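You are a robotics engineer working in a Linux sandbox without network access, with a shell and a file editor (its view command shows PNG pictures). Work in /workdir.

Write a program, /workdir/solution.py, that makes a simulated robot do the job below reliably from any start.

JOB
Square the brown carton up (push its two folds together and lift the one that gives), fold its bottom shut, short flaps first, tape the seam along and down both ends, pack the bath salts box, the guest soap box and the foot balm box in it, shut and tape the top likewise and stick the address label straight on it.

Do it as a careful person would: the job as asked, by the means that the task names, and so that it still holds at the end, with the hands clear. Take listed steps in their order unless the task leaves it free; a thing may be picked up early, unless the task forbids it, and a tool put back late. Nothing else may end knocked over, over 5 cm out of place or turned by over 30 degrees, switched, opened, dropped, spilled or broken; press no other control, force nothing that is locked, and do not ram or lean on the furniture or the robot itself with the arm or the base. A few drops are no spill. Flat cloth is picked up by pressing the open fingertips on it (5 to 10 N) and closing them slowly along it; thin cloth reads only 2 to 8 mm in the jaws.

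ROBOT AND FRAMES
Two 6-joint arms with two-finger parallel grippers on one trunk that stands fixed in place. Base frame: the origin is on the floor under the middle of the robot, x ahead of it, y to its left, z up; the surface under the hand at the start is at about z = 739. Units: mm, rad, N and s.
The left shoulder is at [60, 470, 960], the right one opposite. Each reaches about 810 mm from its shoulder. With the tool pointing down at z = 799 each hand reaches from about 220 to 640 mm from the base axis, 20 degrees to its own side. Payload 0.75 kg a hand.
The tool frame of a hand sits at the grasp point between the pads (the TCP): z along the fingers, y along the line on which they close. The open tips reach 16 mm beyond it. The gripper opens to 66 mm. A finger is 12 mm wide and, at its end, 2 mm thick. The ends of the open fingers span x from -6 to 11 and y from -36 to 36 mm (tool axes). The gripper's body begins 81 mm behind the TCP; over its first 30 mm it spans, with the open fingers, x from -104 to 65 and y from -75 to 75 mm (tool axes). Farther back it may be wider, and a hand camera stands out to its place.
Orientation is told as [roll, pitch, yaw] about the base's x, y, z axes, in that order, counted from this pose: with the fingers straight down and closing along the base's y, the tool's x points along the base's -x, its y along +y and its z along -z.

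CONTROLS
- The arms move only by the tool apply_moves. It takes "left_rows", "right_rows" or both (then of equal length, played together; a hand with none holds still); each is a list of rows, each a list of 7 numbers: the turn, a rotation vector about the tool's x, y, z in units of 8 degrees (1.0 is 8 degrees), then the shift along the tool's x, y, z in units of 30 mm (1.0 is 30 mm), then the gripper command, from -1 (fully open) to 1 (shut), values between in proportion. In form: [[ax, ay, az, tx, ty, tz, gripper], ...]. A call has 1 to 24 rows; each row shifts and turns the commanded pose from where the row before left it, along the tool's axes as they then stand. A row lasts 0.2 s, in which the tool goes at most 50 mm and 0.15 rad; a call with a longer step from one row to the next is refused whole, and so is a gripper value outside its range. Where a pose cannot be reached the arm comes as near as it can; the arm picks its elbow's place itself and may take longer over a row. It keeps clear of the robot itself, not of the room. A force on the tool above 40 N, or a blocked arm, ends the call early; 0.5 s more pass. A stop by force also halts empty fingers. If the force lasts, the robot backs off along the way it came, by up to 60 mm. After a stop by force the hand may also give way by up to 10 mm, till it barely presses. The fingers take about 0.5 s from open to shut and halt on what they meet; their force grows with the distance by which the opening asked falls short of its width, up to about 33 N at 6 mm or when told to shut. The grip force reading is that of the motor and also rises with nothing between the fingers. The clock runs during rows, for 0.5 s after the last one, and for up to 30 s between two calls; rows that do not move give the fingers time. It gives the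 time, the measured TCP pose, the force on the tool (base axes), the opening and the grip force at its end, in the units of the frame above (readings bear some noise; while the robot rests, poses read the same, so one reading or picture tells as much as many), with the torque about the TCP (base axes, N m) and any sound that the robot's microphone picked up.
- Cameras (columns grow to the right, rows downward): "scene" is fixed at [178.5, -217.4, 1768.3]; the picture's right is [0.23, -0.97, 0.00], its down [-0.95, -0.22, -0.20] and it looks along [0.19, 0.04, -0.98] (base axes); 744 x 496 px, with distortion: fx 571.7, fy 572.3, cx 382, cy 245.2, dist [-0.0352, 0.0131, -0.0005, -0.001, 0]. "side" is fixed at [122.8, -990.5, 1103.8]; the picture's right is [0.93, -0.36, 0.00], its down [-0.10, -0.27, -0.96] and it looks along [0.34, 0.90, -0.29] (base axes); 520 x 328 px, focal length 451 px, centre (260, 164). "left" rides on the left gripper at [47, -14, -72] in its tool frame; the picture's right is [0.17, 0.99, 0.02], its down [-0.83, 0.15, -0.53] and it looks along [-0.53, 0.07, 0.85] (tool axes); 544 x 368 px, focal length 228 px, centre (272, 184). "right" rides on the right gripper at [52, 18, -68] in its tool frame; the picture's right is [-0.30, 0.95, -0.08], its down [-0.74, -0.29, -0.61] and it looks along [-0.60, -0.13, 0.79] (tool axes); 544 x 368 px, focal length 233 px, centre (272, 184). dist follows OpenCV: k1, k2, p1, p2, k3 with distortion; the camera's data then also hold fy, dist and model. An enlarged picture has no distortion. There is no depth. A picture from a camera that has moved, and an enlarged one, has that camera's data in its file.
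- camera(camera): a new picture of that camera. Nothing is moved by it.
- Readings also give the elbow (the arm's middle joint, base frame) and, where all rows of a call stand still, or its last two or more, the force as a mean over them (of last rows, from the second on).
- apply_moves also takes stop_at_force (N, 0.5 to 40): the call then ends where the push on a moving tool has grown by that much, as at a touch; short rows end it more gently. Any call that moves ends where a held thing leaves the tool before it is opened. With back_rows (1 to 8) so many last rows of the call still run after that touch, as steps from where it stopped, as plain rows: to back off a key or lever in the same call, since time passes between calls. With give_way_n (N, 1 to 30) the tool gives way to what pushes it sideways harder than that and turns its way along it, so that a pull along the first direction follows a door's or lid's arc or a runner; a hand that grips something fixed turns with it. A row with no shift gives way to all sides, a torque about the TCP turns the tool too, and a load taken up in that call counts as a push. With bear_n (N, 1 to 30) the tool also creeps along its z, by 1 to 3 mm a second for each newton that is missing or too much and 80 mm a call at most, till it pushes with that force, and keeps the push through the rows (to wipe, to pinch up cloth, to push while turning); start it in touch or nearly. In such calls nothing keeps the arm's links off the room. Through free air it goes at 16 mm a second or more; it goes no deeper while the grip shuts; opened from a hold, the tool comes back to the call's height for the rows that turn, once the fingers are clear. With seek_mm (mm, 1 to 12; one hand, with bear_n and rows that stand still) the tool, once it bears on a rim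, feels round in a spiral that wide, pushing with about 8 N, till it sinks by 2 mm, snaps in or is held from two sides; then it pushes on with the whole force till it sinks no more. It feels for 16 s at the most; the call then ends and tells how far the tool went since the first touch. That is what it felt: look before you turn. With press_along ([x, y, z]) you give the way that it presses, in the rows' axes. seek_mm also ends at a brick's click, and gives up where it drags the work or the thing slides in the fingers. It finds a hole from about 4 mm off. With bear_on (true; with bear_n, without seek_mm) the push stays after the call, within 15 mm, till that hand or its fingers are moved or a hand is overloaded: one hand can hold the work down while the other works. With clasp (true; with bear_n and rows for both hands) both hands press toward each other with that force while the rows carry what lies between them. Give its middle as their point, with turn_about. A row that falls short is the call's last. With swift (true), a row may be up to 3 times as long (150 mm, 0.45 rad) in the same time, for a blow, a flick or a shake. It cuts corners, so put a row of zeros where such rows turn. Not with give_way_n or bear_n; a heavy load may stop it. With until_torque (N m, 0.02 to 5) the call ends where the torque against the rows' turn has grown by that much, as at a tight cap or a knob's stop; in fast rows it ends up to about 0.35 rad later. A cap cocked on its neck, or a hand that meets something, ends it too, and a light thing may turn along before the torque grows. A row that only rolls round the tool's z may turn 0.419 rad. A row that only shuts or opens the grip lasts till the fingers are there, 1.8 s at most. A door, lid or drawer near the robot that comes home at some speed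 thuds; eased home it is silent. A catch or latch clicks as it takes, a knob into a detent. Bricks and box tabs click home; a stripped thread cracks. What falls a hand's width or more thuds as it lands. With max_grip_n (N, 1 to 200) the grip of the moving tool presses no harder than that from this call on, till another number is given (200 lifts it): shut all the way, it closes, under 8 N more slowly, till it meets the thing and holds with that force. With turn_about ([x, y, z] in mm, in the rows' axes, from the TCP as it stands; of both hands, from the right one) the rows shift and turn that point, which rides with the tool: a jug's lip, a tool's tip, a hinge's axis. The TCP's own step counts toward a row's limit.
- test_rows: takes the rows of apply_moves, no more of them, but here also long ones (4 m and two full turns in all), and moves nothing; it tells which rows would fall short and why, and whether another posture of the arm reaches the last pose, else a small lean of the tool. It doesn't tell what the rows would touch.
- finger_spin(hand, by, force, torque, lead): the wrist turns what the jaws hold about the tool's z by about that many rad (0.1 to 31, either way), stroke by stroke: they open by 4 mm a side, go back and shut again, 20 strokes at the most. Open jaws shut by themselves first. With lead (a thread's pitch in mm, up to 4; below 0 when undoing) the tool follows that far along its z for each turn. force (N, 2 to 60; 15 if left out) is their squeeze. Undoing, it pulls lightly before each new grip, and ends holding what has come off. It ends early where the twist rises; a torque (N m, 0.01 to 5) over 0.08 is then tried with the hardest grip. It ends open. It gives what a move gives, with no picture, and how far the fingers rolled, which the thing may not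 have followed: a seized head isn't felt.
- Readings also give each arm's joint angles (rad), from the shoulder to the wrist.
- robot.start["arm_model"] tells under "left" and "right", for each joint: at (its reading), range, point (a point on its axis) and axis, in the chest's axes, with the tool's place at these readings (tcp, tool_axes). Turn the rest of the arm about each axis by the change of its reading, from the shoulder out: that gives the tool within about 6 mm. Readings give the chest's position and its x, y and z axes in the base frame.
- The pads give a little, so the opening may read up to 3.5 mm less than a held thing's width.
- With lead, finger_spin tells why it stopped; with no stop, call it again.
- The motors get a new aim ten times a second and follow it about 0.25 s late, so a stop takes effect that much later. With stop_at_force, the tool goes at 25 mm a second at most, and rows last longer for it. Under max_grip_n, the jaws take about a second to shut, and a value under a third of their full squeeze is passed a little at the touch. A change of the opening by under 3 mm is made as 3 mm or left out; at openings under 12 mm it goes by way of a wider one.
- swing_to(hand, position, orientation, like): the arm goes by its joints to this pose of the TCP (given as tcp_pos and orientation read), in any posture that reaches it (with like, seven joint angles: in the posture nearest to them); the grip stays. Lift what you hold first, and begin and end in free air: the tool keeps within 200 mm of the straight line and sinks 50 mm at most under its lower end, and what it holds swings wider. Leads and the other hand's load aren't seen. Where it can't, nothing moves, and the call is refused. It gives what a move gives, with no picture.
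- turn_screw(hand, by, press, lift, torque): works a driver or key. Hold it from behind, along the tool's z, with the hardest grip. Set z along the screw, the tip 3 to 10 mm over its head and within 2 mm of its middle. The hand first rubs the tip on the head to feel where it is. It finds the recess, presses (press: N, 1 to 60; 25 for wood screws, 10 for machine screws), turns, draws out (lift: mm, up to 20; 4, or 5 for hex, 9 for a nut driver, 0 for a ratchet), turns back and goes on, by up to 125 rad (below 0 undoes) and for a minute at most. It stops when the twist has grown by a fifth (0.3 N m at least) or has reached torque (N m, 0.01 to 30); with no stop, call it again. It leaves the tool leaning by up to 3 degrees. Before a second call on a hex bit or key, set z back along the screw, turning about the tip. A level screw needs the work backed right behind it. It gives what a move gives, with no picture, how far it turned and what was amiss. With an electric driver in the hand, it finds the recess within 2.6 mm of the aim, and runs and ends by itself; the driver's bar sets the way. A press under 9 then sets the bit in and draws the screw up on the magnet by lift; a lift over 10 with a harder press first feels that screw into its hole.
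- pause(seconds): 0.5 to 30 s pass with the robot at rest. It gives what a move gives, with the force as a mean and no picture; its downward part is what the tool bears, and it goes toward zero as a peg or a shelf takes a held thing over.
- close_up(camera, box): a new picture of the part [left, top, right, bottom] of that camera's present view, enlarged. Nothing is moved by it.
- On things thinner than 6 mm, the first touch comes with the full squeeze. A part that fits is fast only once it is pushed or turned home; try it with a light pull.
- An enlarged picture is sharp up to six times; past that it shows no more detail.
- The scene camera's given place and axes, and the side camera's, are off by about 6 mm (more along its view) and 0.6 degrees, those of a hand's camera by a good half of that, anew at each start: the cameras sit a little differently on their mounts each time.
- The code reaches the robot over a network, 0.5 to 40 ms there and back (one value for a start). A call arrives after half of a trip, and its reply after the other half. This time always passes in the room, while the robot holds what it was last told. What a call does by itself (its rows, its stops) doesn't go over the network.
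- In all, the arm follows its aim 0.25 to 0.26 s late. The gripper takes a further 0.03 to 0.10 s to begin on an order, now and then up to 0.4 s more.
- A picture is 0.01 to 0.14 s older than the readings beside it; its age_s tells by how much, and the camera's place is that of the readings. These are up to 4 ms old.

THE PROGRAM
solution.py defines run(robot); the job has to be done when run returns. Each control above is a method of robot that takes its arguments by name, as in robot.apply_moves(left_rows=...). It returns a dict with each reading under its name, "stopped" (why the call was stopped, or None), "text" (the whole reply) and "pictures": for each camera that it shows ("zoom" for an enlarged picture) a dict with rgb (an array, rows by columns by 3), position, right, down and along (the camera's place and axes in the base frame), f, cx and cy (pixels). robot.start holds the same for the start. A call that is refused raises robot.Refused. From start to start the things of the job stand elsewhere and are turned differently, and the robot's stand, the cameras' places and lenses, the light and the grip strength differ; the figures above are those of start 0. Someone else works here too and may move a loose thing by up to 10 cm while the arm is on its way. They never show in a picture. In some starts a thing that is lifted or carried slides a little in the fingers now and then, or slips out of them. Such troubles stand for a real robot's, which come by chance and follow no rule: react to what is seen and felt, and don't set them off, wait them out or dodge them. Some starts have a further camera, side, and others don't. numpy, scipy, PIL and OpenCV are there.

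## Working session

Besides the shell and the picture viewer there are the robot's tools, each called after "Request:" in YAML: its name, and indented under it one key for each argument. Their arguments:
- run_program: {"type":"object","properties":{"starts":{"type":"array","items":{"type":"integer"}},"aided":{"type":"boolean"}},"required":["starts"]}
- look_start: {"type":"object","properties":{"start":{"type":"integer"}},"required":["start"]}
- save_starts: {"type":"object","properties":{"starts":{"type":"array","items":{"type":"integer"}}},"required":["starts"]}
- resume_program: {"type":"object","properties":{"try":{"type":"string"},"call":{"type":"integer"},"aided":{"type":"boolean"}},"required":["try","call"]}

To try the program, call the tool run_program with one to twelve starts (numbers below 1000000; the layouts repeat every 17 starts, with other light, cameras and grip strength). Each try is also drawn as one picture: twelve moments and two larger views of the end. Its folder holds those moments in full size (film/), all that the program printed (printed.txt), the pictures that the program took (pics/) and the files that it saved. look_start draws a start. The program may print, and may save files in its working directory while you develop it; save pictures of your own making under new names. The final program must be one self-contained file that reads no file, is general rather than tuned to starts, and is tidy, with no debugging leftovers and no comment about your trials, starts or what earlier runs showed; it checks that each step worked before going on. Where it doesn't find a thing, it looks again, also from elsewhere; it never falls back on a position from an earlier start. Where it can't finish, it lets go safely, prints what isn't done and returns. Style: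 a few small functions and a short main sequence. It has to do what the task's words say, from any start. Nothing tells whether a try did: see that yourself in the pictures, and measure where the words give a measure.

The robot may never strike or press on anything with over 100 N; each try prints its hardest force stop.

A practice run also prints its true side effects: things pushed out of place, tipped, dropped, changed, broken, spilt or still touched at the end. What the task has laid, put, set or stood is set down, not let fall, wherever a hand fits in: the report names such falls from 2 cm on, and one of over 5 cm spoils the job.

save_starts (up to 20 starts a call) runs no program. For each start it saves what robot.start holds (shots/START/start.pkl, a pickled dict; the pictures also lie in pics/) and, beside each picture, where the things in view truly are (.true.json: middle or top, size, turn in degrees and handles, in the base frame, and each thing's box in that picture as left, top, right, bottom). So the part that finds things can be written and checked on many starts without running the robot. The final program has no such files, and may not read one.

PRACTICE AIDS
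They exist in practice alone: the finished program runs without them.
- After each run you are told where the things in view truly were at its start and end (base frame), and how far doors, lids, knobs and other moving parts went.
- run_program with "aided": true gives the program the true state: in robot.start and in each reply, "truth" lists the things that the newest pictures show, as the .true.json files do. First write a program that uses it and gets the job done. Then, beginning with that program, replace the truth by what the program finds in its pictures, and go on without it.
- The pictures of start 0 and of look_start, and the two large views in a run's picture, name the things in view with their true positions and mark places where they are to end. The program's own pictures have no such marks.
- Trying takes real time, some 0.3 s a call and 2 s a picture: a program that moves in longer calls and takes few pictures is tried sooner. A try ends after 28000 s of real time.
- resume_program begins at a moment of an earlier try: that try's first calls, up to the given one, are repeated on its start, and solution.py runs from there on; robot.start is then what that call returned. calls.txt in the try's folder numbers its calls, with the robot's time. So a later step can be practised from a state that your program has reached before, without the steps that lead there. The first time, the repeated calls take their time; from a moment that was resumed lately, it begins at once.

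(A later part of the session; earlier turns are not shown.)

```bash
cd /workdir && cat src/f_boxes.py src/k_pack.py src/m_main.py
```

```text
# ---------------------------------------------------------------- moving the boxes

BOX_GRIP = 8


def box_grasp(box, tilt, roll, side):
    """Fingers across a box, leaning along it by tilt. If they also lean sideways, they draw it out till they are upright."""
    middle, R, half = box
    tips, axes = middle + (half[2] - 20) * Z, leaning(R[:, 0], tilt, roll)
    return [tips_at(tips, turn(R[:, 0], side) @ axes), tips_at(tips - 60 * sin(side) * R[:, 1], axes)]


def carried(pose, old, new):
    """Where a pose gets to that rides along with a thing."""
    R = new[1] @ old[1].T
    return new[0] + R @ (pose[0] - old[0]), R @ pose[1]


def grasps(box):
    return [box_grasp(box, tilt, roll, side) for side in (0, 10, -10, 18, -18) for tilt in (0, 15, -15, 30, -30) for roll in (0, 180)]


def pick_box(cell, hand, name, plan):
    """Lift a box. plan(box) gives the hand's path, from the grasp and the pose to lift from on; the box as last seen and that path are returned."""
    for again in range(6):
        before, box = cell.solids[name], cell.see_box(name)
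        grasp = plan(box)[0]
        cell.reach(**{hand: [shifted(grasp, 70 * Z), grasp], hand + "_width": 66}, height=980)
        box = refind_box(cell.eyes.look(hand), name, box, cell.table) or (again and norm(box[0] - before[0][0]) < 2 and box)
        if box:
            path = plan(box)
            if norm(rotvec(path[0][1].T @ grasp[1])) > 20:
                cell.reach(**{hand: [shifted(path[0], 70 * Z), path[0]]}, height=900)
            cell.arrive(**{hand: shifted(path[0], 32 * Z)})
            cell.arrive(**{hand: path[0]}, speed=80)
            cell.jaws(force=BOX_GRIP, rest=5, **{hand: 0})
            cell.solids[name] = []
            cell.move(**{hand: [shifted(cell.leading(hand, path[1]), h * Z) for h in (0, 0, 0, 110)]})
            if cell.width(hand) > 1.5 * box[2][1]:
                return box, path
            cell.solids[name] = [box]
            cell.jaws(**{hand: 66})
        cell.park(hand)
    raise Failed(f"the {name} box could not be picked up")


def lower_box(cell, hand, pose):
    """Set a held box down where the hand has this pose, and let go."""
    cell.arrive(**{hand: shifted(pose, 14 * Z)}, within=3)
    for _ in range(3):
        height = cell.pose(hand)[0][2]
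        cell.shift(**{hand: -min(height - pose[0][2] + 5, 16) * Z}, speed=40)
        if cell.pose(hand)[0][2] < pose[0][2] + 1 or height - cell.pose(hand)[0][2] < 1:
            break
    cell.jaws(**{hand: 66})


@persistent
def move_box(cell, name, spots, keep_clear, also=lambda spot: ()):
    """Carry a box with the left hand to the best of some places (x, y, yaw)."""
    others, chosen = cell.obstacles(name), {}

    def plan(box):
        def place_margins(spot):
            yield min(map(cell.on_table, corners([spot])))
            yield gap([spot], others + keep_clear) - 15
            yield from also(spot)
            yield from cell.margins("left", [shifted(carried(grasp[1], drawn, spot), h * Z) for h in (110, 0)], others)

        grasp = best(grasps(box), lambda g: cell.margins("left", [shifted(g[0], 70 * Z), g[0], shifted(g[1], 110 * Z)], others), 7, f"grasp the {name} box")
        drawn = shifted(box, tips_of(grasp[1]) - tips_of(grasp[0]))
        chosen["spot"] = best(((np.array([x, y, box[0][2]]), about_z(yaw), box[2]) for x, y, yaw in spots),
                              place_margins, 12, f"put the {name} box")
        return grasp + [carried(grasp[1], drawn, chosen["spot"])]

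    cell.park("right")
    place = pick_box(cell, "left", name, plan)[1][2]
    cell.reach([shifted(place, 110 * Z), place], height=900)
    lower_box(cell, "left", place)
    cell.shift(90 * Z)
    cell.solids[name] = [chosen["spot"]]


def clear_boxes(cell, needed, *but):
    """Set aside the boxes that stand where room is needed."""
    spots = sorted(itertools.product(range(260, 600, 20), range(120, 460, 20), range(0, 360, 45)),
                   key=lambda s: np.hypot(s[0] - 380, s[1] - 250))
    for name in sorted(filter(cell.solids.get, BOXES), key=lambda name: -cell.solids[name][0][0][1]):
        for _ in range(3):
            if name not in but and gap(cell.solids[name], needed) < 15:
                move_box(cell, name, spots, needed)


# ---------------------------------------------------------------- packing

# For each box: its place along and across the carton, the height of what it comes to stand on,
# and how far ahead of its middle and how deep it is gripped. The ends stay free for the short flaps.
STOWAGE = {"bath salts": (-20, 11, 7, 22, 20), "guest soap": (41, 25, 7, 10, 12), "foot balm": (-12, 24, 44, 10, 15)}
PACKING_TILT = 25


def packing_grasp(name, box):
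    middle, R, half = box
    return tips_at(middle + R @ [STOWAGE[name][3], 0, half[2] - STOWAGE[name][4]], leaning(R[:, 0], PACKING_TILT))


def turned_away(box):
    """The same box with its x pointing away from the right shoulder."""
    return box[0], box[1] @ about_z(180 * (box[1][:, 0] @ outward("right", box[0]) < 0)), box[2]


def packing_margins(cell, name, box):
    grasp = packing_grasp(name, turned_away(box))
    yield 592 - stretch("right", shifted(grasp, 110 * Z))
    yield gap(body_blocks("right", grasp), cell.solids["carton"]) - 18
    yield from cell.margins("right", [shifted(grasp, 110 * Z), grasp], cell.obstacles(name))


def stowing_path(carton, name, half):
    """The right hand's way down between the flaps with a box, leaning toward the middle."""
    along, across, floor = STOWAGE[name][:3]
    grasp, axes = packing_grasp(name, (*ORIGIN, half)), carton.axes @ about_y(-along / 5) @ about_z(90)
    return [carried(grasp, ORIGIN, (carton.at(along, y, z + half[2] - HALF_HEIGHT[0] - CARD / 2), axes))
            for y, z in ((0, 205), (across / 2, 160), (across, 115), (across, floor + 11))]


def is_packed(cell, name):
    cell.solids["carton"] = keep_in_place(cell).blocks()
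    return (np.abs(cell.carton.axes.T @ (cell.see_box(name)[0] - cell.carton.middle))[:2] < [LONG / 2, WIDE / 2]).all()


def hand_over(cell, name):
    """Bring a box within the right hand's reach with the left one, which sets others aside if they take up the room."""
    spots = sorted(itertools.product(range(260, 520, 15), range(-10, 170, 15), range(-45, 16, 15)),
                   key=lambda s: norm(np.subtract(s, [335, 80, -15])))
    spots = [(x, y, bearing(outward("right", np.array([x, y, 0]))) + askew + end) for x, y, askew in spots for end in (0, 180)]
    for again in range(5):
        if min(packing_margins(cell, name, cell.solids[name][0])) > (-3 if again else 5):
            return
        if again:
            clear_boxes(cell, [block(cell.table * Z, np.eye(3), [300, 20, 0], [430, 150, 60])], name)
        with contextlib.suppress(NoRoom):
            move_box(cell, name, spots, [], lambda spot: packing_margins(cell, name, spot))
        cell.park("left")
        cell.see_box(name)
    raise Failed(f"the {name} box is out of reach")


@persistent
def pack_box(cell, name):
    """Put a box in with the right hand; if that is stopped on the way, it takes the box back."""
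    if is_packed(cell, name):
        return
    hand_over(cell, name)
    box, (grasp, _) = pick_box(cell, "right", name, lambda box: [packing_grasp(name, turned_away(box))] * 2)
    above, path = shifted(grasp, 200 * Z - 30 * outward("right", box[0])), stowing_path(cell.carton, name, box[2])
    cell.move(right=above)
    cell.reach(right=path, height=1030)
    cell.settle(right=path[0])
    cell.trace = lambda i: [cell.carton.axes.T @ (p - cell.carton.middle) + 52.4 * Z for p in (cell.tips("right"), np.array(cell.truth[name + " box"]["centre"]))] + [cell.truth[name + " box"].get("tilt"), cell.truth[name + " box"]["n"], cell.now["right_force"]]  # DEV
    if cell.move(right=[cell.leading("right", pose) for pose in path[1:]], speed=70):
        cell.jaws(right=min(cell.width("right") + 9, 66))
        cell.move(right=path[::-1], speed=100)
    else:
        cell.move(right=path[0], speed=100)
        cell.reach(right=[above, grasp], height=1030)
        lower_box(cell, "right", grasp)
        cell.move(right=above)
    if not is_packed(cell, name):
        raise Mishap(f"the {name} box is not in the carton")


def pack(cell):
    for name in STOWAGE:
        pack_box(cell, name)
        cell.solids[name] = []
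    cell.solids["carton"] = []


# ---------------------------------------------------------------- the job

@persistent
def shut_and_tape(cell):
    fold_long_flaps(cell)
    tape_seam(cell)
    if not is_taped(cell):
        raise Mishap("the tape does not cover the seam and both ends")


def seal(cell):
    """Fold the upper flaps shut, the short ones first, and tape the seam."""
    fold_short_flaps(cell)
    shut_and_tape(cell)


def run(robot):
    cell = Cell(robot)
    steps = [(survey, "finding the things"), (square_up, "squaring the carton up"), (seal, "shutting and taping the bottom"),
             (turn_over, "turning the carton over"), (pack, "packing the boxes"), (seal, "shutting and taping the top"),
             (stick_label, "sticking the label on"), (return_gun, "putting the tape gun back")]
    try:
        while steps:
            steps[0][0](cell)
            cell.park()
            del steps[0]
    except (Failed, robot.Refused) as reason:
        with contextlib.suppress(Failed, robot.Refused):
            let_go(cell)
        print(f"Stopped because {reason}. Not done: {', '.join(what for _, what in steps)}.")
```

```bash
cd /workdir && cat src/h_flaps.py src/j_flip.py
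```

```text
# ---------------------------------------------------------------- folding the flaps

FRONT, RIGHT, BACK, LEFT = range(4)


def standing(cell, x, y, yaw, corner=90, flaps=(0,) * 8):
    """The carton on its open lower flaps or, once these are shut, on its bottom."""
    height = HALF_HEIGHT[0] + (CARD / 2 if flaps[4] else FLAP)
    return Carton(np.array([x, y, cell.table + height]), about_z(yaw), corner, tuple(flaps))


def hinge(carton, side):
    """The frame of an upper flap's hinge: x along it, y inward, z up."""
    middle, R, half = carton.blocks()[3 * side]
    return middle + half[2] * R[:, 2], R


def flap_angle(view, carton, side, expected):
    """The angle at which a flap's free edge shows; the expected one where it doesn't."""
    (origin, R), angles = hinge(carton, side), np.arange(-10, 101)
    edge = origin + np.arange(-60, 61, 2)[:, None] * R[:, 0] + FLAP * (sin(angles)[:, None] * R[:, 1] + cos(angles)[:, None] * Z)[:, None]
    before, on, beyond = (sample(view.rgb, view.pixels(edge + inward * R[:, 1])) for inward in (-3, 0, 3))
    step, flutes = np.linalg.norm(before - beyond, axis=2)[:, 2:], np.linalg.norm(on[:, 2:] - on[:, :-2], axis=2)
    clearness = np.percentile(step + 2 * flutes, 40, axis=1) / (1 + ((angles - expected) / 25) ** 2)
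    return angles[clearness.argmax()] if clearness.max() > 0.08 else expected


def find_standing(cell, view, old):
    """The standing carton with the angles of its upper flaps: about as it was, or where the picture is brown."""
    mask, shut = view.mask(BROWN), old.flaps[FRONT] == old.flaps[BACK] == 90
    bent = [angle != 0 and not shut for angle in old.flaps[:4]]

    def model(x):
        return standing(cell, *x[:4], (*x[4:], *old.flaps[4:]))

    guesses = [(*old.middle[:2], old.yaw, old.corner)]
    for middle, _, _, yaw, _ in patches(view, flat_mask(view), old.middle[2] + 20, 5)[:2]:
        guesses += [(*middle[:2], old.yaw + wrap(yaw - old.yaw, 180) * k, corner) for k in (0, 1) for corner in (90, 60)]
    rated = [(0.45, None)]
    for guess in guesses:
        x = np.array([*guess, *old.flaps[:4]])
        for reaches in (30, 12), (20, 8), (8, 4):
            x, seen = fit(lambda x: [(view, view.pose, model(x).blocks(), mask)], x, [30, 30, 10, 6, *np.where(bent, 3, 0.01 if shut else 1)], reaches, inner=True)
            x[4:] = [flap_angle(view, model(x), side, old.flaps[side]) if bent[side] else 90 * shut for side in range(4)]
        rated.append((seen[0], model(x)))
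        if seen[0] > 0.55:
            break
    cell.angles("seen", len(rated) - 1, x, seen * 100, tcarton(cell)[0] if cell.truth else "")  # DEV
    return max(rated, key=lambda r: r[0])[1]


def see_standing(cell, *expected):
    """Find the standing carton again; the angles of some flaps may be expected anew, as (side, angle)."""
    old = cell.carton._replace(flaps=tuple(dict(expected).get(*flap) for flap in enumerate(cell.carton.flaps)))
    cell.carton = cell.seek("carton", lambda view: find_standing(cell, view, old), old.middle, 260)
    return cell.carton


def pinch_pose(frame, axes, angle, radius=44):
    R = turn(frame[1][:, 0], -angle)
    return eased("right", tips_at(frame[0] + radius * R @ Z, R @ axes))


def on_flap(frame, angle, off=0):
    """The point on a flap's outer face at which a finger pushes it."""
    radius = np.interp(angle, [20, 90, 120], [58, 44, 36])
    return frame[0] + frame[1] @ turn(X, -angle) @ [0, -CARD / 2 - off, radius]


def astride(frame, axes, point, width=66):
    """The upright hand astride a hinge, with the tip of its outer finger on a point."""
    return eased("right", tips_at(point + width / 2 * frame[1][:, 1], axes))


def across(carton, side):
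    """The upright right hand with its jaws across a flap."""
    return about_z(carton.yaw + carton.corner * (side % 2)) @ DOWN


def bend_flap(cell, side, angle):
    """Turn a flap in a pinch; it springs back about half way."""
    frame, axes, begin = hinge(cell.carton, side), across(cell.carton, side), cell.carton.flaps[side]
    arc = [pinch_pose(frame, axes, a) for a in np.linspace(begin, angle, 5)]
    cell.reach(right=[pinch_pose(frame, axes, begin, 100)] + arc, right_width=50, height=1020)
    cell.arrive(right=arc[0])
    cell.jaws(right=0)
    arc = [shifted(pose, -6 * Z) for pose in arc]
    cell.move(right=arc, speed=100, rest=25)
    cell.move(right=arc[3:1:-1], speed=100)
    cell.jaws(right=66)
    cell.move(right=pinch_pose(frame, axes, 0, 110))
    keep_in_place(cell, (side, (begin + angle) / 2))


def push_short_flaps(cell):
    """Push the short flaps down in turn, while the other hand keeps the light carton from sliding."""
    near, far, axes = hinge(cell.carton, LEFT), hinge(cell.carton, RIGHT), across(cell.carton, RIGHT)
    steps = {side: [(begin, 12)] + [(a, 0) for a in (*np.linspace(begin, 96, 6), 112)]
             for side, begin in enumerate(cell.carton.flaps)}
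    left = [eased("left", tips_at(on_flap(near, *step), leaning(near[1][:, 1], 40))) for step in steps[LEFT]]
    right = [astride(far, axes, on_flap(far, *step), 50) for step in steps[RIGHT]]
    cell.reach([eased("left", shifted(left[0], 45 * Z))] + left, [shifted(right[0], 45 * Z)] + right, height=1020, left_width=0, right_width=50)
    cell.move(left[:2], right[:2], speed=80)
    cell.move(right=right[2:-1], speed=60)
    cell.move(left[2:-1], speed=60)
    cell.move(shifted(left[-1], -15 * Z), right[-1], speed=60, rest=25)
    cell.angles(near[1].T @ (cell.tips("left") - near[0]), far[1].T @ (cell.tips("right") - far[0]) - 25 * Y)  # DEV
    cell.move(left[-2:2:-1] + [eased("left", shifted(left[3], 50 * Z))], right[-2:2:-1] + [shifted(right[3], 50 * Z)], speed=100)
    keep_in_place(cell, (LEFT, 66), (RIGHT, 62))


def crease(cell, side):
    """Squeeze a short flap toward its wall, so far that it stays level afterwards."""
    frame, axes = hinge(cell.carton, side), across(cell.carton, side)

    def pose(inward, height, width=66):
        return astride(frame, axes, frame[0] + frame[1] @ [0, inward, height], width)

    cell.reach(right=pose(-16, 100), right_width=66, height=1000)
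    cell.arrive(right=pose(-16, 40))
    for step in (-15, 15, 66), (-13, -8, 66), (-6, -28, 66), (-2, -28, 44), (-2, -28, 20):
        cell.grip["right"] = 1 - step[2] / 33
        cell.track(right=pose(*step))
    cell.angles(cell.width("right"), frame[1].T @ (cell.tips("right") - frame[0]))  # DEV
    cell.call("pause", seconds=6)
    cell.grip["right"] = -1
    cell.move(right=[cell.leading("right", pose(-10, h)) for h in (-20, 110)], speed=60)
    keep_in_place(cell, (side, 92))


def hold_pose(carton, along=-80):
    """The open left hand on both long flaps."""
    return eased("left", tips_at(carton.at(along, 0, HALF_HEIGHT[0] + CARD), leaning(heading(carton.yaw - 32), 48)))


def at_far_side(carton, lean, *places):
    """Poses of the left hand with its tips at places (inward, up) from the far hinge."""
    origin, R = hinge(carton, BACK)
    return [eased("left", tips_at(origin + R @ [25, *place], leaning(heading(carton.yaw + lean[0]), lean[1]))) for place in places]


def at_near_side(carton, *places):
    """Poses of the right hand with its tips at places (inward, up) from the near hinge."""
    origin, R = hinge(carton, FRONT)
    return [tips_at(origin + R @ [-20, *place], leaning(R[:, 1], np.interp(origin[2] + place[1], [820, 920], [20, 36]))) for place in places]


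def fold_near_flap(cell):
    """Fold it with the right hand while the left one backs the light carton; that arm gives sideways like a spring."""
    carton, angles = cell.carton, np.array([1, 10, 20, 30, 40, 52, 65, 78])
    arc = at_near_side(carton, *((56 * sin(a) - 8 * cos(a), 64 * cos(a)) for a in angles), (54, -2))
    backing = [24, 32, 38, 40, 38, 30, 16, 0] * np.clip((angles + 10 - 1.3 * carton.flaps[FRONT]) / 15, 0, 1) - 6
    height = 30 if carton.flaps[BACK] < 20 else -6

    def margins(path):
        yield gap(hand_blocks("left", path[2], 0)[6:], carton.blocks()) - 6
        yield 2 * best_posture("left", path)[1]
        yield gap(hand_blocks("left", path[1], 0), cell.obstacles("carton", "trunk"))

    left = best((at_far_side(carton, lean, (-40, 70), *((inward, height) for inward in (-24, -9, *backing, -16)))
                 for lean in itertools.product((-48, -55, -41), (74, 66, 80, 58))), margins, 10, "back the carton")
    cell.reach(left, at_near_side(carton, (-24, 105)) + arc, height=1020, left_width=0, right_width=66)
    cell.arrive(left[1:3], at_near_side(carton, (-22, 64), (-13, 64)), speed=90)
    cell.trace = lambda i: [R.T @ (cell.tips(h) - o) for h, (o, R) in zip(HANDS, (hinge(carton, BACK), hinge(carton, FRONT)))]  # DEV
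    cell.move(left[3:], arc, speed=50, rest=30)
    cell.angles("near", cell.now["right_force"])  # DEV
    cell.move(right=at_near_side(carton, (54, 20), (36, 45), (-24, 45)), speed=70)


def fold_far_flap(cell):
    """Fold it with the left hand while the right one backs the carton; how far the soft arm lags tells how far ahead to aim."""
    carton, (origin, R) = cell.carton, hinge(cell.carton, BACK)
    outline = (-40, 70), (-18, 58), (100, 50), (60, -10)
    lean = best(itertools.product((-42, -50, -35), (60, 54, 46)),
                lambda lean: [best_posture("left", at_far_side(carton, lean, *outline))[1]], 6, "fold the far flap")
    right = at_near_side(carton, (-30, 60), (-22, -8), (-11, -8))
    cell.reach(at_far_side(carton, lean, *outline), right, height=980, left_width=0, right_width=66)
    cell.arrive(at_far_side(carton, lean, outline[1]), right, speed=90)
    aim = 45
    for _ in range(8):
        cell.move(at_far_side(carton, lean, (aim, 51)), speed=60, rest=1)
        inward = R[:, 1] @ (cell.tips("left") - origin)
        cell.angles("bent", aim, R.T @ (cell.tips("left") - origin))  # DEV
        if inward > 48:
            break
        aim += 0.7 * (58 - inward)
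    cell.trace = lambda i: [R.T @ (cell.tips("left") - origin)]  # DEV
    cell.move(at_far_side(carton, lean, (58 + aim - inward, 28), (60 + (aim - inward) / 2, 8), (60, -20)), speed=70, rest=30)
    cell.angles("far", R.T @ (cell.tips("left") - origin))  # DEV
    cell.move(at_far_side(carton, lean, (54, 20), (36, 60), (0, 90)), right[::-1], speed=70)


def fold_long_flaps(cell):
    """Fold the long flaps, which spring back to form a roof, and hold that down with the open left hand."""
    keep_in_place(cell, *((side, min(cell.carton.flaps[side], 53)) for side in (FRONT, BACK)))
    for side, fold in 3 * [(FRONT, fold_near_flap), (BACK, fold_far_flap)]:
        if cell.carton.flaps[side] < 44:
            fold(cell)
            keep_in_place(cell, (side, 53))
    if min(cell.carton.flaps[FRONT], cell.carton.flaps[BACK]) < 44:
        raise Failed("the long flaps would not fold")
    path = [shifted(hold_pose(cell.carton), height * Z) for height in (90, 55, -2)]
    cell.reach(path, left_width=66, height=1020)
    cell.arrive(path[1])
    cell.move(path[2], speed=50)
    cell.bear("left", 14)
    off = see_standing(cell, *((side, 90) for side in range(4))).axes.T @ (cell.tips("left") - tips_of(hold_pose(cell.carton)))
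    cell.angles("held", off)  # DEV
    if (np.abs(off) > [20, 15, 7]).any() or not in_place(cell, 1.6):
        raise Mishap("the long flaps would not shut")


@persistent
def fold_short_flaps(cell):
    keep_in_place(cell)
    for _ in range(3):
        for side in LEFT, RIGHT, LEFT, RIGHT:
            if cell.carton.flaps[side] < 12:
                bend_flap(cell, side, 45)
        if min(cell.carton.flaps[LEFT], cell.carton.flaps[RIGHT]) < 45:
            push_short_flaps(cell)
        for side in LEFT, RIGHT:
            if cell.carton.flaps[side] >= 45:
                crease(cell, side)
        if min(cell.carton.flaps[LEFT], cell.carton.flaps[RIGHT]) > 75:
            return
    raise Failed("the short flaps would not stay down")


# ---------------------------------------------------------------- placing the carton and turning it over

PIVOT, CLASP = -30, 6


def clasp_poses(middle, yaw, angle=0, off=0):
    """Shut fingertips nearly square on both end walls. They roll with the carton, the left ones less, as its weight helps."""
    reach = (LONG / 2 + CARD + 1 + off) * heading(yaw)
    return (tips_at(middle - reach, leaning(heading(yaw - 12), 84, np.interp(angle, [0, 50, 140, 180], [-70, -20, -20, 20]))),
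            tips_at(middle + reach, leaning(heading(yaw + 169), 82, 170 - angle)))


def carry(cell, steps):
    """Clasp the carton at the first of some places (middle, yaw, roll), take it through the others and let go."""
    left, right = zip(*(clasp_poses(*step) for step in steps))
    cell.arrive(*clasp_poses(*steps[0], 9))
    cell.move(left[0], right[0], speed=40)
    cell.push = {"left": CLASP * heading(steps[0][1]), "right": -CLASP * heading(steps[0][1])}
    cell.trace = lambda i: [(np.array(T[1:4]) @ (cell.tips("left") - T[0]), np.array(T[1:4]) @ (cell.tips("right") - T[0]), bearing(T[1]), 57 * T[1][2], "roll", bearing([T[3][2], -T[3] @ heading(steps[0][1] + 90)])) for T in [tcarton(cell)]][0]  # DEV
    cell.move(list(left), list(right), speed=80)
    cell.push = {h: 0 * Z for h in HANDS}
    cell.move(left[-1], right[-1], rest=1)
    cell.move(*clasp_poses(*steps[-1], 9), speed=60)


def clasps(carton):
    """The hands' poses at both ends of a roll."""
    return [pair for angle in (0, 180) for pair in zip(HANDS, clasp_poses(carton.at(0, 0, -PIVOT if carton.flaps[4] else PIVOT), carton.yaw, angle, 9))]


def workplace_margins(cell, carton):
    """The room that both hands have for all that they do at the standing carton."""
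    upright, fixed = bool(carton.flaps[4]), cell.obstacles("carton", "gun", *BOXES)
    yield cell.on_table(carton.at(-110, -75, 0)) / 2 + 25 + 15 * upright
    yield cell.on_table(carton.at(110, -75, 0))
    yield gap(carton.blocks(), cell.obstacles("carton", *BOXES) + gun_blocks(cell.gun_home)) - 25
    yield -138 - carton.middle[1] if upright else 595 - stretch("right", tips_at(carton.at(-25, 77, 110), DOWN))
    for hand, pose in clasps(carton)[:2 + 2 * upright]:
        yield min(gap(hand_blocks(hand, pose, 0), fixed) + 8 - 12 * upright, 3 * best_posture(hand, [pose])[1] + 3)
    for name in STOWAGE if upright else ():
        yield 3 * best_posture("right", stowing_path(carton, name, np.array(BOXES[name][1]) / 2))[1]
    yield 595 - stretch("left", steady_pose(carton))
    for step in (END + 4, 22, -44), UP_AND_OVER[1], OVER[-1], (-END, 0, 58):
        pose = carried(USUAL_HOLD, ORIGIN, gun_at(carton, *step))
        yield 570 - stretch("right", pose)
        yield gap(hand_blocks("right", pose), fixed) - 10


def find_workplace(cell, upright):
    """The carton where it has to stand, bottom up or upright."""
    wanted = (403, -165, -48) if upright else (403, -175, -48)
    places = sorted(itertools.product(range(365, 461, 10), range(-235, -119, 10), range(-62, -41, 2)),
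                    key=lambda place: norm(np.subtract(place, wanted) * [1, 1, 4]))
    return best((standing(cell, *place, 90, (0,) * 4 + (90 * upright,) * 4) for place in places),
                lambda carton: workplace_margins(cell, carton), 12, "stand the carton")


def working_room(carton):
    return [block(*carton[:2], [-240, -105, -130], [170, 105, 130])] + [b for hand, pose in clasps(carton) for b in hand_blocks(hand, pose, 0)]


def shifting_steps(old, new):
    """From above the carton to its upper half, and with it to a new place; an upright one slides."""
    height, lift, roll = (-PIVOT, 0, 180) if old.flaps[4] else (25, 15, 0)
    return [(old.at(0, 0, 130), old.yaw, roll, 18)] + [(carton.at(0, 0, height + up), carton.yaw, roll)
                                                       for carton, up in ((old, 0), (old, lift), (new, lift), (new, -2))]


def reach_clasp(cell, steps):
    cell.reach(*map(list, zip(*(clasp_poses(*step) for step in steps))), left_width=0, right_width=0)


def in_place(cell, slack=1):
    return norm(cell.carton.middle - cell.workplace.middle) < 22 * slack and abs(cell.carton.yaw - cell.workplace.yaw) < 4.5 * slack


def keep_in_place(cell, *expected):
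    """Look at the standing carton with the hands away, and bring it back if it has strayed from the workplace."""
    goal = cell.workplace
    for _ in range(4):
        cell.park()
        carton = see_standing(cell, *expected)
        if in_place(cell):
            return carton
        clear_boxes(cell, working_room(carton))
        clear_gun(cell, working_room(carton))
        steps = shifting_steps(carton, goal)
        reach_clasp(cell, steps)
        carry(cell, steps[1:])
        cell.move(*clasp_poses(*shifting_steps(goal, carton)[0]))
        cell.carton = goal._replace(flaps=carton.flaps)
    raise Failed("the carton would not stay in its place")


def turn_over(cell):
    """Carry the carton to the workplace by its upper half, take it again lower down and roll it over."""
    new = cell.workplace = find_workplace(cell, upright=True)
    clear_boxes(cell, working_room(new))
    clear_gun(cell, working_room(cell.carton) + working_room(new))
    cell.park()
    moved = standing(cell, *new.middle[:2], new.yaw)
    across = shifting_steps(see_standing(cell), moved)
    over = ([(moved.at(0, 0, PIVOT), new.yaw, 0)] + [(moved.at(0, 0, PIVOT + 55), new.yaw, angle) for angle in np.linspace(0, 180, 7)]
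            + [(new.at(0, 0, -PIVOT), new.yaw, 180)])
    reach_clasp(cell, across + over)
    carry(cell, across[1:])
    carry(cell, over)
    cell.move(*clasp_poses(new.at(0, 0, 190), new.yaw, 180, 24))
    cell.carton = new
```

```bash
cd /workdir && cat src/c1_sight.py src/c2_carton.py dev.py; cat all.sh rs.sh w/whole.py
```

```text
# ---------------------------------------------------------------- pictures

TABLE = 738


class View:
    """A picture with its pinhole camera, its colours balanced on the green of the table."""

    def __init__(self, picture, gain=None):
        rgb, self.f = picture["rgb"], picture["f"]
        self.centre = np.array([picture["cx"], picture["cy"]]) - 0.5
        axes = np.column_stack([picture[k] for k in ("right", "down", "along")])
        self.pose = np.array(picture["position"], float), Rotation.from_matrix(axes).as_matrix()
        if "dist" in picture:
            K = np.array([[self.f, 0, self.centre[0]], [0, self.f, self.centre[1]], [0, 0, 1]])
            rgb = cv2.undistort(rgb, K * [1, picture["fy"] / self.f, 1], np.array(picture["dist"]), None, K)
        rgb = cv2.GaussianBlur(rgb.astype(np.float32), (0, 0), 0.8) / 255
        self.gain = self.balance(rgb) if gain is None else gain
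        self.rgb = (rgb * self.gain).astype(np.float32)
        self.hue, self.vivid, self.bright = cv2.split(cv2.cvtColor(self.rgb, cv2.COLOR_RGB2HSV))

    def pixels(self, points, pose=None):
        eye, axes = pose or self.pose
        d = (points - eye) @ axes
        return self.centre + self.f * d[..., :2] / np.maximum(d[..., 2:], 1)

    def points(self, pixels, height):
        """Where the rays through pixels meet a level plane."""
        d = (np.asarray(pixels) - self.centre) / self.f @ self.pose[1].T[:2] + self.pose[1][:, 2]
        return self.pose[0] + d * (height - self.pose[0][2]) / d[..., 2:]

    def mask(self, colour):
        hue, spread, least, most, bright = colour
        return ((np.abs(wrap(self.hue - hue)) <= spread) & (self.vivid >= least) & (self.vivid <= most)
                & (self.bright > bright))

    def balance(self, rgb):
        """The gains that give the table, the greenest large area before the robot, its usual colour."""
        ground = self.points(np.indices(rgb.shape[1::-1]).T, TABLE)
        rgb = rgb[(np.abs(ground[..., :2] - [480, -70]) < [160, 500]).all(-1)]
        rgb = rgb[rgb[:, 1] > 0.45 * np.percentile(rgb[:, 1], 85)]
        redness = rgb[:, 0] / rgb[:, 1]
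        return np.array([0.41, 0.5, 0.46]) / np.median(rgb[np.abs(redness - np.percentile(redness, 12)) < 0.07], axis=0)


def sample(image, pixels):
    uv = np.asarray(pixels, np.float32)
    values = cv2.remap(np.asarray(image, np.float32), uv.reshape(len(uv), -1, 2), None, cv2.INTER_LINEAR)
    return values.reshape(uv.shape[:-1] + image.shape[2:])


def depths(blocks, eye, points):
    """How far beyond each point its ray from the eye first meets a block."""
    if not blocks:
        return np.full(len(points), np.inf)
    c, R, h = (np.array(v) for v in zip(*blocks))
    start, way = np.einsum("bi,bij->bj", eye - c, R), np.einsum("pi,bij->pbj", points - eye, R) + 1e-9
    near, far = ((s * np.sign(way) * h - start) / way for s in (-1, 1))
    t = np.where((near.max(-1) < far.min(-1)) & (near.max(-1) > 0), near.max(-1), np.inf).min(-1)
    return (t - 1) * np.linalg.norm(points - eye, axis=1)


def rims(blocks, eye, step):
    """Points along the blocks' outlines: the block's number, then place, tangent and outward way in its axes."""
    rows = []
    for b, (c, R, h) in enumerate(blocks):
        e = R.T @ (eye - c)
        for i, j, k in (0, 1, 2), (1, 2, 0), (2, 0, 1):
            n = int(2 * h[i] / step)
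            for sj, sk in (1, 1), (1, -1), (-1, 1), (-1, -1):
                if (sj * e[j] > h[j]) != (sk * e[k] > h[k]):
                    along, out = np.eye(3)[i], sj * np.eye(3)[j] + sk * np.eye(3)[k]
                    rows += [np.r_[b, h * (out + along * ((2 * m + 1) / n - 1)), along, out] for m in range(n)]
    return np.array(rows)


def placed(blocks, number, local):
    c, R = (np.array(v)[number] for v in list(zip(*blocks))[:2])
    return c + np.einsum("pij,pj->pi", R, local)


def edges(view, pose, blocks, inside, reach, inner, step):
    """Seek a thing's edges across its expected outline, up to reach mm off it."""
    rim, eye = rims(blocks, pose[0], step), pose[0]
    number, local = rim[:, 0].astype(int), rim[:, 1:4]
    points = placed(blocks, number, local)
    out = np.cross(placed(blocks, number, local + rim[:, 4:7]) - points, points - eye)
    out *= (np.sign((out * (placed(blocks, number, local + rim[:, 7:]) - points)).sum(1)) / np.linalg.norm(out, axis=1))[:, None]
    behind = np.minimum(*(depths(blocks, eye, points + d * out) for d in (2, 7)))
    at = view.pixels(points, pose)
    keep = ((behind > (12 if inner else 1e6)) & (depths(view.hiding, eye, points) > 0)
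            & (at > 3).all(1) & (at < np.array(view.hue.shape[::-1]) - 4).all(1) & ((points - eye) @ pose[1][:, 2] > 30))
    if keep.sum() < 3:
        return None
    at, across, free = at[keep], view.pixels((points + out)[keep], pose) - at[keep], np.isinf(behind[keep])
    scale = np.linalg.norm(across, axis=1)
    across /= scale[:, None]
    half = int(reach * np.median(scale)) + 7
    line = at[:, None] + np.arange(-half, half + 1)[:, None] * across[:, None]
    tone = sum(np.log(sample(view.rgb, line + d * across[:, None, ::-1] * [1, -1]) + 0.05) for d in (-1.5, 0, 1.5)) / 3
    own, lit = sample(inside, line), sample(view.bright, line) > 0.02
    change = np.linalg.norm(np.exp(tone[:, 2:]) - np.exp(tone[:, :-2]), axis=2)
    before, here, after = change[:, 2:-4], change[:, 3:-3], change[:, 4:-2]
    good = ((here > before) & (here >= after) & (here > 0.015) & (own[:, :-8] + own[:, 1:-7] > 0.9) & lit[:, 8:]
            & ((own[:, 8:] + own[:, 7:-1] < 1.1) | ~free[:, None]))
    offset = np.arange(4 - half, half - 3) + 0.5 * (before - after) / np.minimum(before - 2 * here + after, -1e-9)
    best = np.argsort(-here * good, axis=1)[:, :3]
    found = np.take_along_axis(np.where(good, offset, 1e3), best, axis=1) + (at * across).sum(1)[:, None]
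    return number[keep], local[keep], across / scale[:, None], found / scale[:, None]


def misses(view, pose, blocks, match):
    """How many mm each point of an outline lies off the nearest edge that was seen for it."""
    number, local, across, found = match
    off = (view.pixels(placed(blocks, number, local), pose) * across).sum(1)[:, None] - found
    return np.take_along_axis(off, np.abs(off).argmin(1)[:, None], axis=1)[:, 0]


def softened(miss, scale):
    """A miss that counts ever less, the less likely it is to be the right edge."""
    return miss / np.hypot(miss, scale)


def fit(scenery, guess, doubt, reaches, inner=False, step=6, also=lambda x: []):
    """Adjust a model's numbers till its outline lies on the edges seen.

    scenery(numbers) lists (view, camera pose, blocks, mask of the thing's colour). Gives the numbers
    and, for each view, the share of the outline that was found."""
    x = guess = np.array(guess, float)
    for reach in reaches:
        matches = [edges(*sight, reach, inner, step) for sight in scenery(x)]

        def errors(y):
            return [np.zeros(0) if m is None else misses(*sight[:3], m) for sight, m in zip(scenery(y), matches)]

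        def costs(y):
            return np.r_[softened(np.concatenate(errors(y)), reach / 2), (y - guess) / doubt, also(y)]

        x = optimize.least_squares(costs, x, x_scale=doubt, ftol=1e-5, max_nfev=30).x
    return x, np.array([(np.abs(e) < 2).sum() / max(len(e), 20) for e in errors(x)])


class Eyes:
    """Takes pictures and knows how far the cameras sit off their given places."""

    def __init__(self, arms):
        self.arms, self.whole = arms, None
        self.gain, self.mount = {}, {camera: np.zeros(6) for camera in HANDS + ("scene",)}

    def look(self, camera="scene", points=None):
        """A picture; from the scene camera, the part of it that holds the points."""
        arms = self.arms
        if points is None:
            picture = arms.call("camera", camera=camera)["pictures"][camera]
        else:
            at, size = self.whole.pixels(points), np.array(self.whole.hue.shape[::-1])
            low = np.clip(at.min(0), 0, size - 60)
            box = np.r_[low, np.clip(at.max(0), low + 60, size)]
            picture = arms.call("close_up", camera=camera, box=[int(v) for v in box])["pictures"]["zoom"]
        view = View(picture, self.gain.get(camera))
        view.camera, view.given, self.gain[camera] = camera, view.pose, view.gain
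        if camera in HANDS:
            view.joints, view.tool = arms.joints(camera) - arms.offsets[camera], arms.reading(camera)
        view.hiding = [b for h in HANDS for b in hand_blocks(h, arms.pose(h), arms.width(h))[:8 if h == camera else None]]
        view.pose = corrected(view, self.mount[camera], arms.offsets.get(camera))
        if camera == "scene" and points is None:
            self.whole = view
        return view

    def around(self, point, radius):
        return self.look("scene", point + radius * np.array([heading(a) for a in range(0, 360, 30)]))


def corrected(view, mount, offsets):
    eye, axes = view.given
    pose = eye + axes @ mount[:3], axes @ turn(mount[3:], 1)
    return nudged(view.camera, pose, view.joints, offsets) if view.camera in HANDS else pose


# ---------------------------------------------------------------- the carton

LONG, WIDE, CARD, FLAP = 220, 150, 3.6, 76.5
HALF_HEIGHT = 50.6, 46.7
BROWN = 38, 28, 0.16, 0.62, 0.12


class Carton(collections.namedtuple("Carton", "middle axes corner flaps", defaults=[90, (0,) * 8])):
    """The axes run along the front wall, to the back and toward the first four flaps.
    Walls and flaps go in the order front, right, back, left."""

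    @property
    def yaw(self):
        return bearing(self.axes[:, 0])

    def at(self, *place):
        return self.middle + self.axes @ place

    def blocks(self):
        blocks, side = [], about_z(self.corner) @ X
        for i, (along, at) in enumerate(((X, -side * WIDE), (side, X * LONG), (-X, side * WIDE), (-side, -X * LONG))):
            R = self.axes @ np.array([[along[0], -along[1], 0], [along[1], along[0], 0], Z])
            c = self.at(*at / 2) - R[:, 1] * CARD / 2
            half, height = (LONG, WIDE)[i % 2] / 2, HALF_HEIGHT[i % 2]
            blocks.append((c, R, np.array([half, CARD / 2, height])))
            for end, angle in (1, self.flaps[i]), (-1, self.flaps[i + 4]):
                F = R @ np.array([X, [0, cos(angle), end * sin(angle)], [0, -end * sin(angle), cos(angle)]])
                blocks.append((c + end * (height * R[:, 2] + FLAP / 2 * F[:, 2]), F,
                               np.array([half - CARD, CARD / 2, FLAP / 2])))
        return blocks


def lying(x, y, table, yaw, corner=2):
    """The carton on its front wall, whose middle is at x, y."""
    ex = heading(yaw)
    middle = np.array([x, y, table + CARD]) + WIDE / 2 * (cos(corner) * ex + sin(corner) * Z)
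    return Carton(middle, np.column_stack([ex, Z, np.cross(ex, Z)]), corner)
"""development harness: loads src/*.py into this namespace, logs, saves state for resume"""
import glob, pickle, time, traceback, os
for f in sorted(glob.glob('/workdir/src/*.py')): exec(compile(open(f).read(),f,'exec'))
np.set_printoptions(precision=1,suppress=True,linewidth=200)
from lib0 import project as proj0
import io
def dumps(d,me):
    class P(pickle.Pickler):
        def persistent_id(_,o): return 'me' if o is me else None
    f=io.BytesIO(); P(f).dump(d); return f.getvalue()
def loads(x,me):
    class U(pickle.Unpickler):
        def persistent_load(_,i): return me
    return U(io.BytesIO(x)).load()
def _vs(v): return {**{k:x for k,x in v.__dict__.items() if k not in('rgb','hue','vivid','bright','hiding')},'shape':v.hue.shape}
def _vl(v,d): v.__dict__.update(d); v.hue=np.broadcast_to(0,d['shape'])
View.__getstate__,View.__setstate__=_vs,_vl
class Dev(Cell):
    def __init__(s,robot,resume=None):
        s.n=0; s.hist={}; s.log=open('log.txt','w'); s.v={}; s.truth={}; s.t0=time.time()
        if resume:
            s.robot=robot
            s.hist={k:v for k,v in pickle.load(open(f'/workdir/runs/{resume[0]}/hist.pkl','rb')).items() if k<=resume[1]}
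            s.n=resume[1]; s.rising={h:0 for h in HANDS}; s.__dict__.update(loads(s.hist[s.n],s))
            s.__dict__.setdefault('edges',[(X,176),(-Y,-380)])
            if 'push' not in s.__dict__: s.push={h:Z*s.__dict__.get('load',{h:0})[h] for h in HANDS}
        else:
            Cell.__init__(s,robot); s.cams={c:{**p,'rgb':p['rgb'][:,:,:0]} for c,p in s.now['pictures'].items()}; s.note(s.now)
    def say(s,*a): print(f'[{s.n}]',*[round(x,1) if isinstance(x,float) else x for x in a],file=s.log,flush=True)
    def note(s,r):
        for t in r.get('truth',[]): s.truth[t['name'].replace('brown carton ','')]={**t,'n':s.n}
    def save(s,disk=False):
        d={k:v for k,v in s.__dict__.items() if k not in('robot','hist','log','t0','say','trace')}; d['now']={k:v for k,v in s.now.items() if k not in('pictures','truth','text')}
        s.hist[s.n]=dumps(d,s)
        if disk: pickle.dump(s.hist,open('hist.pkl','wb'))
    def call(s,name,**kw):
        s.save(); s.n+=1
        r=Arms.call(s,name,**kw); s.note(r)
        if name in('camera','close_up'):
            pic=list(r['pictures'].values())[0]; pickle.dump(pic,open(f'p{s.n:04d}.pkl','wb'))
        if name=='apply_moves':
            extra=[l for l in r['text'].split('\n') if not l.startswith(('left_','right_','chest','t:','right joints allow','left joints allow','stops so far'))]
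            if r['stopped'] or extra: s.say('STOP',extra)
        return r
    def move(s,left=None,right=None,rest=0,**kw):
        f=s.__dict__.pop('trace',None)
        if not f or not s.truth or not getattr(s,'tracing',1): return Arms.move(s,left,right,rest=rest,**kw)
        P=as_paths(left,right); N=max(map(len,P.values()))
        for i in range(N):
            ok=Arms.move(s,**{h:p[min(i,len(p)-1)] for h,p in P.items()},rest=rest*(i==N-1),**kw)
            try: s.angles(*f(i))
            except KeyError: s.angles()
            if not ok: return False
        return True
    def show(s,*hs):
        for h in hs or HANDS:
            p,R=s.pose(h); c=s.aim[h]
            s.say(h[0],'tips',s.tips(h),'e',p-c[0],'F',s.now[h+'_force'],'w',s.width(h))
    def zoom(s,c,P,half):
        pic=s.cams[c]; u,v=proj0(pic,P)[0]; H,W=pic['rgb'].shape[:2]
        d=min(half*pic['f']/((np.array(P)-pic['position'])@pic['along']),W/2); a=d*H/W
        u=np.clip(u,d,W-d); v=np.clip(v,a,H-a)
        r=s.call('close_up',camera=c,box=[int(u-d),int(v-a),int(u+d),int(v+a)])['pictures']['zoom']
        cv2.imwrite(f'z{s.n:04d}.jpg',r['rgb'][...,::-1]); return r
    def snap(s,c):
        r=s.call('camera',camera=c)['pictures'][c]; cv2.imwrite(f'z{s.n:04d}.jpg',r['rgb'][...,::-1]); return r
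    def angles(s,*pre):
        f=s.truth.get('brown carton',{})
        s.say(*pre,' '.join(f"{''.join(w[0] for w in k.split())}={t['now']:.0f}" for k,t in sorted(s.truth.items()) if 'now' in t and t['n']==s.n and abs(t['now'])>=1.5 and not(getattr(s,'quiet',0) and abs(t['now']-90)<3.5)),
              '|',*s.fresh([f.get(k) for k in('centre','yaw','tilt')]) if f.get('n')==s.n else '')
    def fresh(s,v):
        o=getattr(s,'lastc',None); w=np.r_[v[0],v[1],v[2] or 0]
        if o is not None and np.abs(o-w).max()<1.5: return ''
        s.lastc=w; return [w]
def harness(body,resume=None):
    def run(robot):
        b=Dev(robot,resume)
        try: body(b)
        except Exception: b.say(traceback.format_exc()[-900:])
        b.save(True); b.say('END t',b.now['t'],'real',time.time()-b.t0)
    return run
STEPS=[survey,square_up,seal,turn_over,pack,seal,stick_label,return_gun]
def steps(b,first=0,last=8):
    b.quiet=1; b.tracing=0
    for i in range(max(first,b.n>0),last): STEPS[i](b); b.park(); b.say('== done',i,STEPS[i].__name__,np.r_[b.workplace.middle[:2],b.workplace.yaw] if i in(1,3) else '')
def tcarton(b):
    """true frame: centre, ex, n (front->back normal), up (toward bottom flaps), theta"""
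    P={k:np.array(b.truth[k]['centre']) for k in('brown carton','back wall','left wall','right wall') if k in b.truth}
    if len(P)<3: return 0*Z,X,Y,Z,0
    if 'brown carton' in P and 'back wall' in P: C=(P['brown carton']+P['back wall'])/2
    else: C=(P['left wall']+P['right wall'])/2
    ex=unit(C-P['left wall'] if 'left wall' in P else P['right wall']-C); w=unit(P['back wall']-C if 'back wall' in P else C-P['brown carton'])
    up=unit(np.cross(ex,w)); return C,ex,np.cross(up,ex),up,0
def hgap(b,L=None,R=None):
    L=L or b.aim['left']; R=R or b.aim['right']
    return round(gaps(body_blocks('left',L)+finger_blocks(L,33*(1-b.grip['left'])),body_blocks('right',R)+finger_blocks(R,33*(1-b.grip['right']))).min())
class Replay(Dev):
    """offline access to a run's states and pictures"""
    def __init__(s,d):
        s.d=d if '/' in d else '/workdir/runs/'+d; s.hist=pickle.load(open(s.d+'/hist.pkl','rb')); s.pics=sorted(int(f[-8:-4]) for f in glob.glob(s.d+'/p[0-9]*.pkl'))
    def at(s,n): s.__dict__.update(loads(s.hist[n],s)); return s
    def call(s,name,**kw):
        p=pickle.load(open(f'{s.d}/p{s.n:04d}.pkl','rb')); return {'pictures':{kw['camera']:p,'zoom':p}}
    def view(s,E,n):
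        off=s.__dict__.get('offsets'); s.at(n); s.offsets=off or s.offsets; p=s.call(0,camera='x')['pictures']['x']; w=E.whole
        c='scene' if p['position'][2]>1500 else min(HANDS,key=lambda h:norm(s.pose(h)[0]-p['position']))
        v=E.look(c); E.whole=w or E.whole; return v
def draw(v,blocks,im=None,col=(255,0,0),pose=None):
    im=((v.rgb*1.15).clip(0,1)*255).astype(np.uint8)[...,::-1].copy() if im is None else im; pose=pose or v.pose
    r=rims(blocks,pose[0],4); P=placed(blocks,r[:,0].astype(int),r[:,1:4])
    for p in v.pixels(P[depths(blocks,pose[0],P)>-1],pose).round().astype(int):
        if 0<=p[0]<im.shape[1] and 0<=p[1]<im.shape[0]: im[p[1],p[0]]=col
    return im
def sheet(ims,cols,w,h=None,f='/workdir/w/a.png'):
    h=h or w*2//3; out=np.zeros((h*((len(ims)-1)//cols+1),w*cols,3),np.uint8)
    for i,m in enumerate(ims):
        k=min(w/m.shape[1],h/m.shape[0]); m=cv2.resize(m,(int(m.shape[1]*k),int(m.shape[0]*k)),interpolation=cv2.INTER_AREA if k<1 else cv2.INTER_CUBIC); out[i//cols*h:,i%cols*w:][:m.shape[0],:m.shape[1]]=m
    cv2.imwrite(f,out)
def tgun(b):
    t=b.truth['red tape gun']; c=np.array(t['centre']); d=unit(c-t['handles'][0]); y=-b.pose('right')[1][:,1]
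    z=unit(np.cross(d,y)); return c,np.column_stack([d,np.cross(z,d),z])@about_z(-10.2)
def getview(r,n,cam='scene'):
    r.at(n-1); E=r.eyes; r.n=n; E.arms=r; w=E.whole; v=E.look(cam); E.whole=w; return v
#!/bin/bash
# logs of the last run number (TAIL lines each)
cd /workdir; r=${1:-$(ls runs | tail -1 | cut -c1-3)}; for d in $(ls -dv runs/${r}_*); do echo "## $d"; grep -E "${G:-.}" $d/log.txt | sed 's/ bw=[0-9]*//; s/ rw=[0-9]*//g; s/\.0\b//g; s/  */ /g; s/, / /g' | cut -c1-${W:-200} | tail -${TAIL:-8}; done
#!/bin/bash
# rs.sh rundir call 'body code' : write a resuming solution.py
printf "import sys; sys.path.insert(0,'/workdir')\nfrom dev import *\ndef body(b):\n    b.quiet=1; b.tracing=0\n    $3\nrun=harness(body,('$1',$2))\n" > /workdir/solution.py
import sys; sys.path.insert(0,'/workdir')
from dev import *
def body(b): steps(b)
run=harness(body)
```

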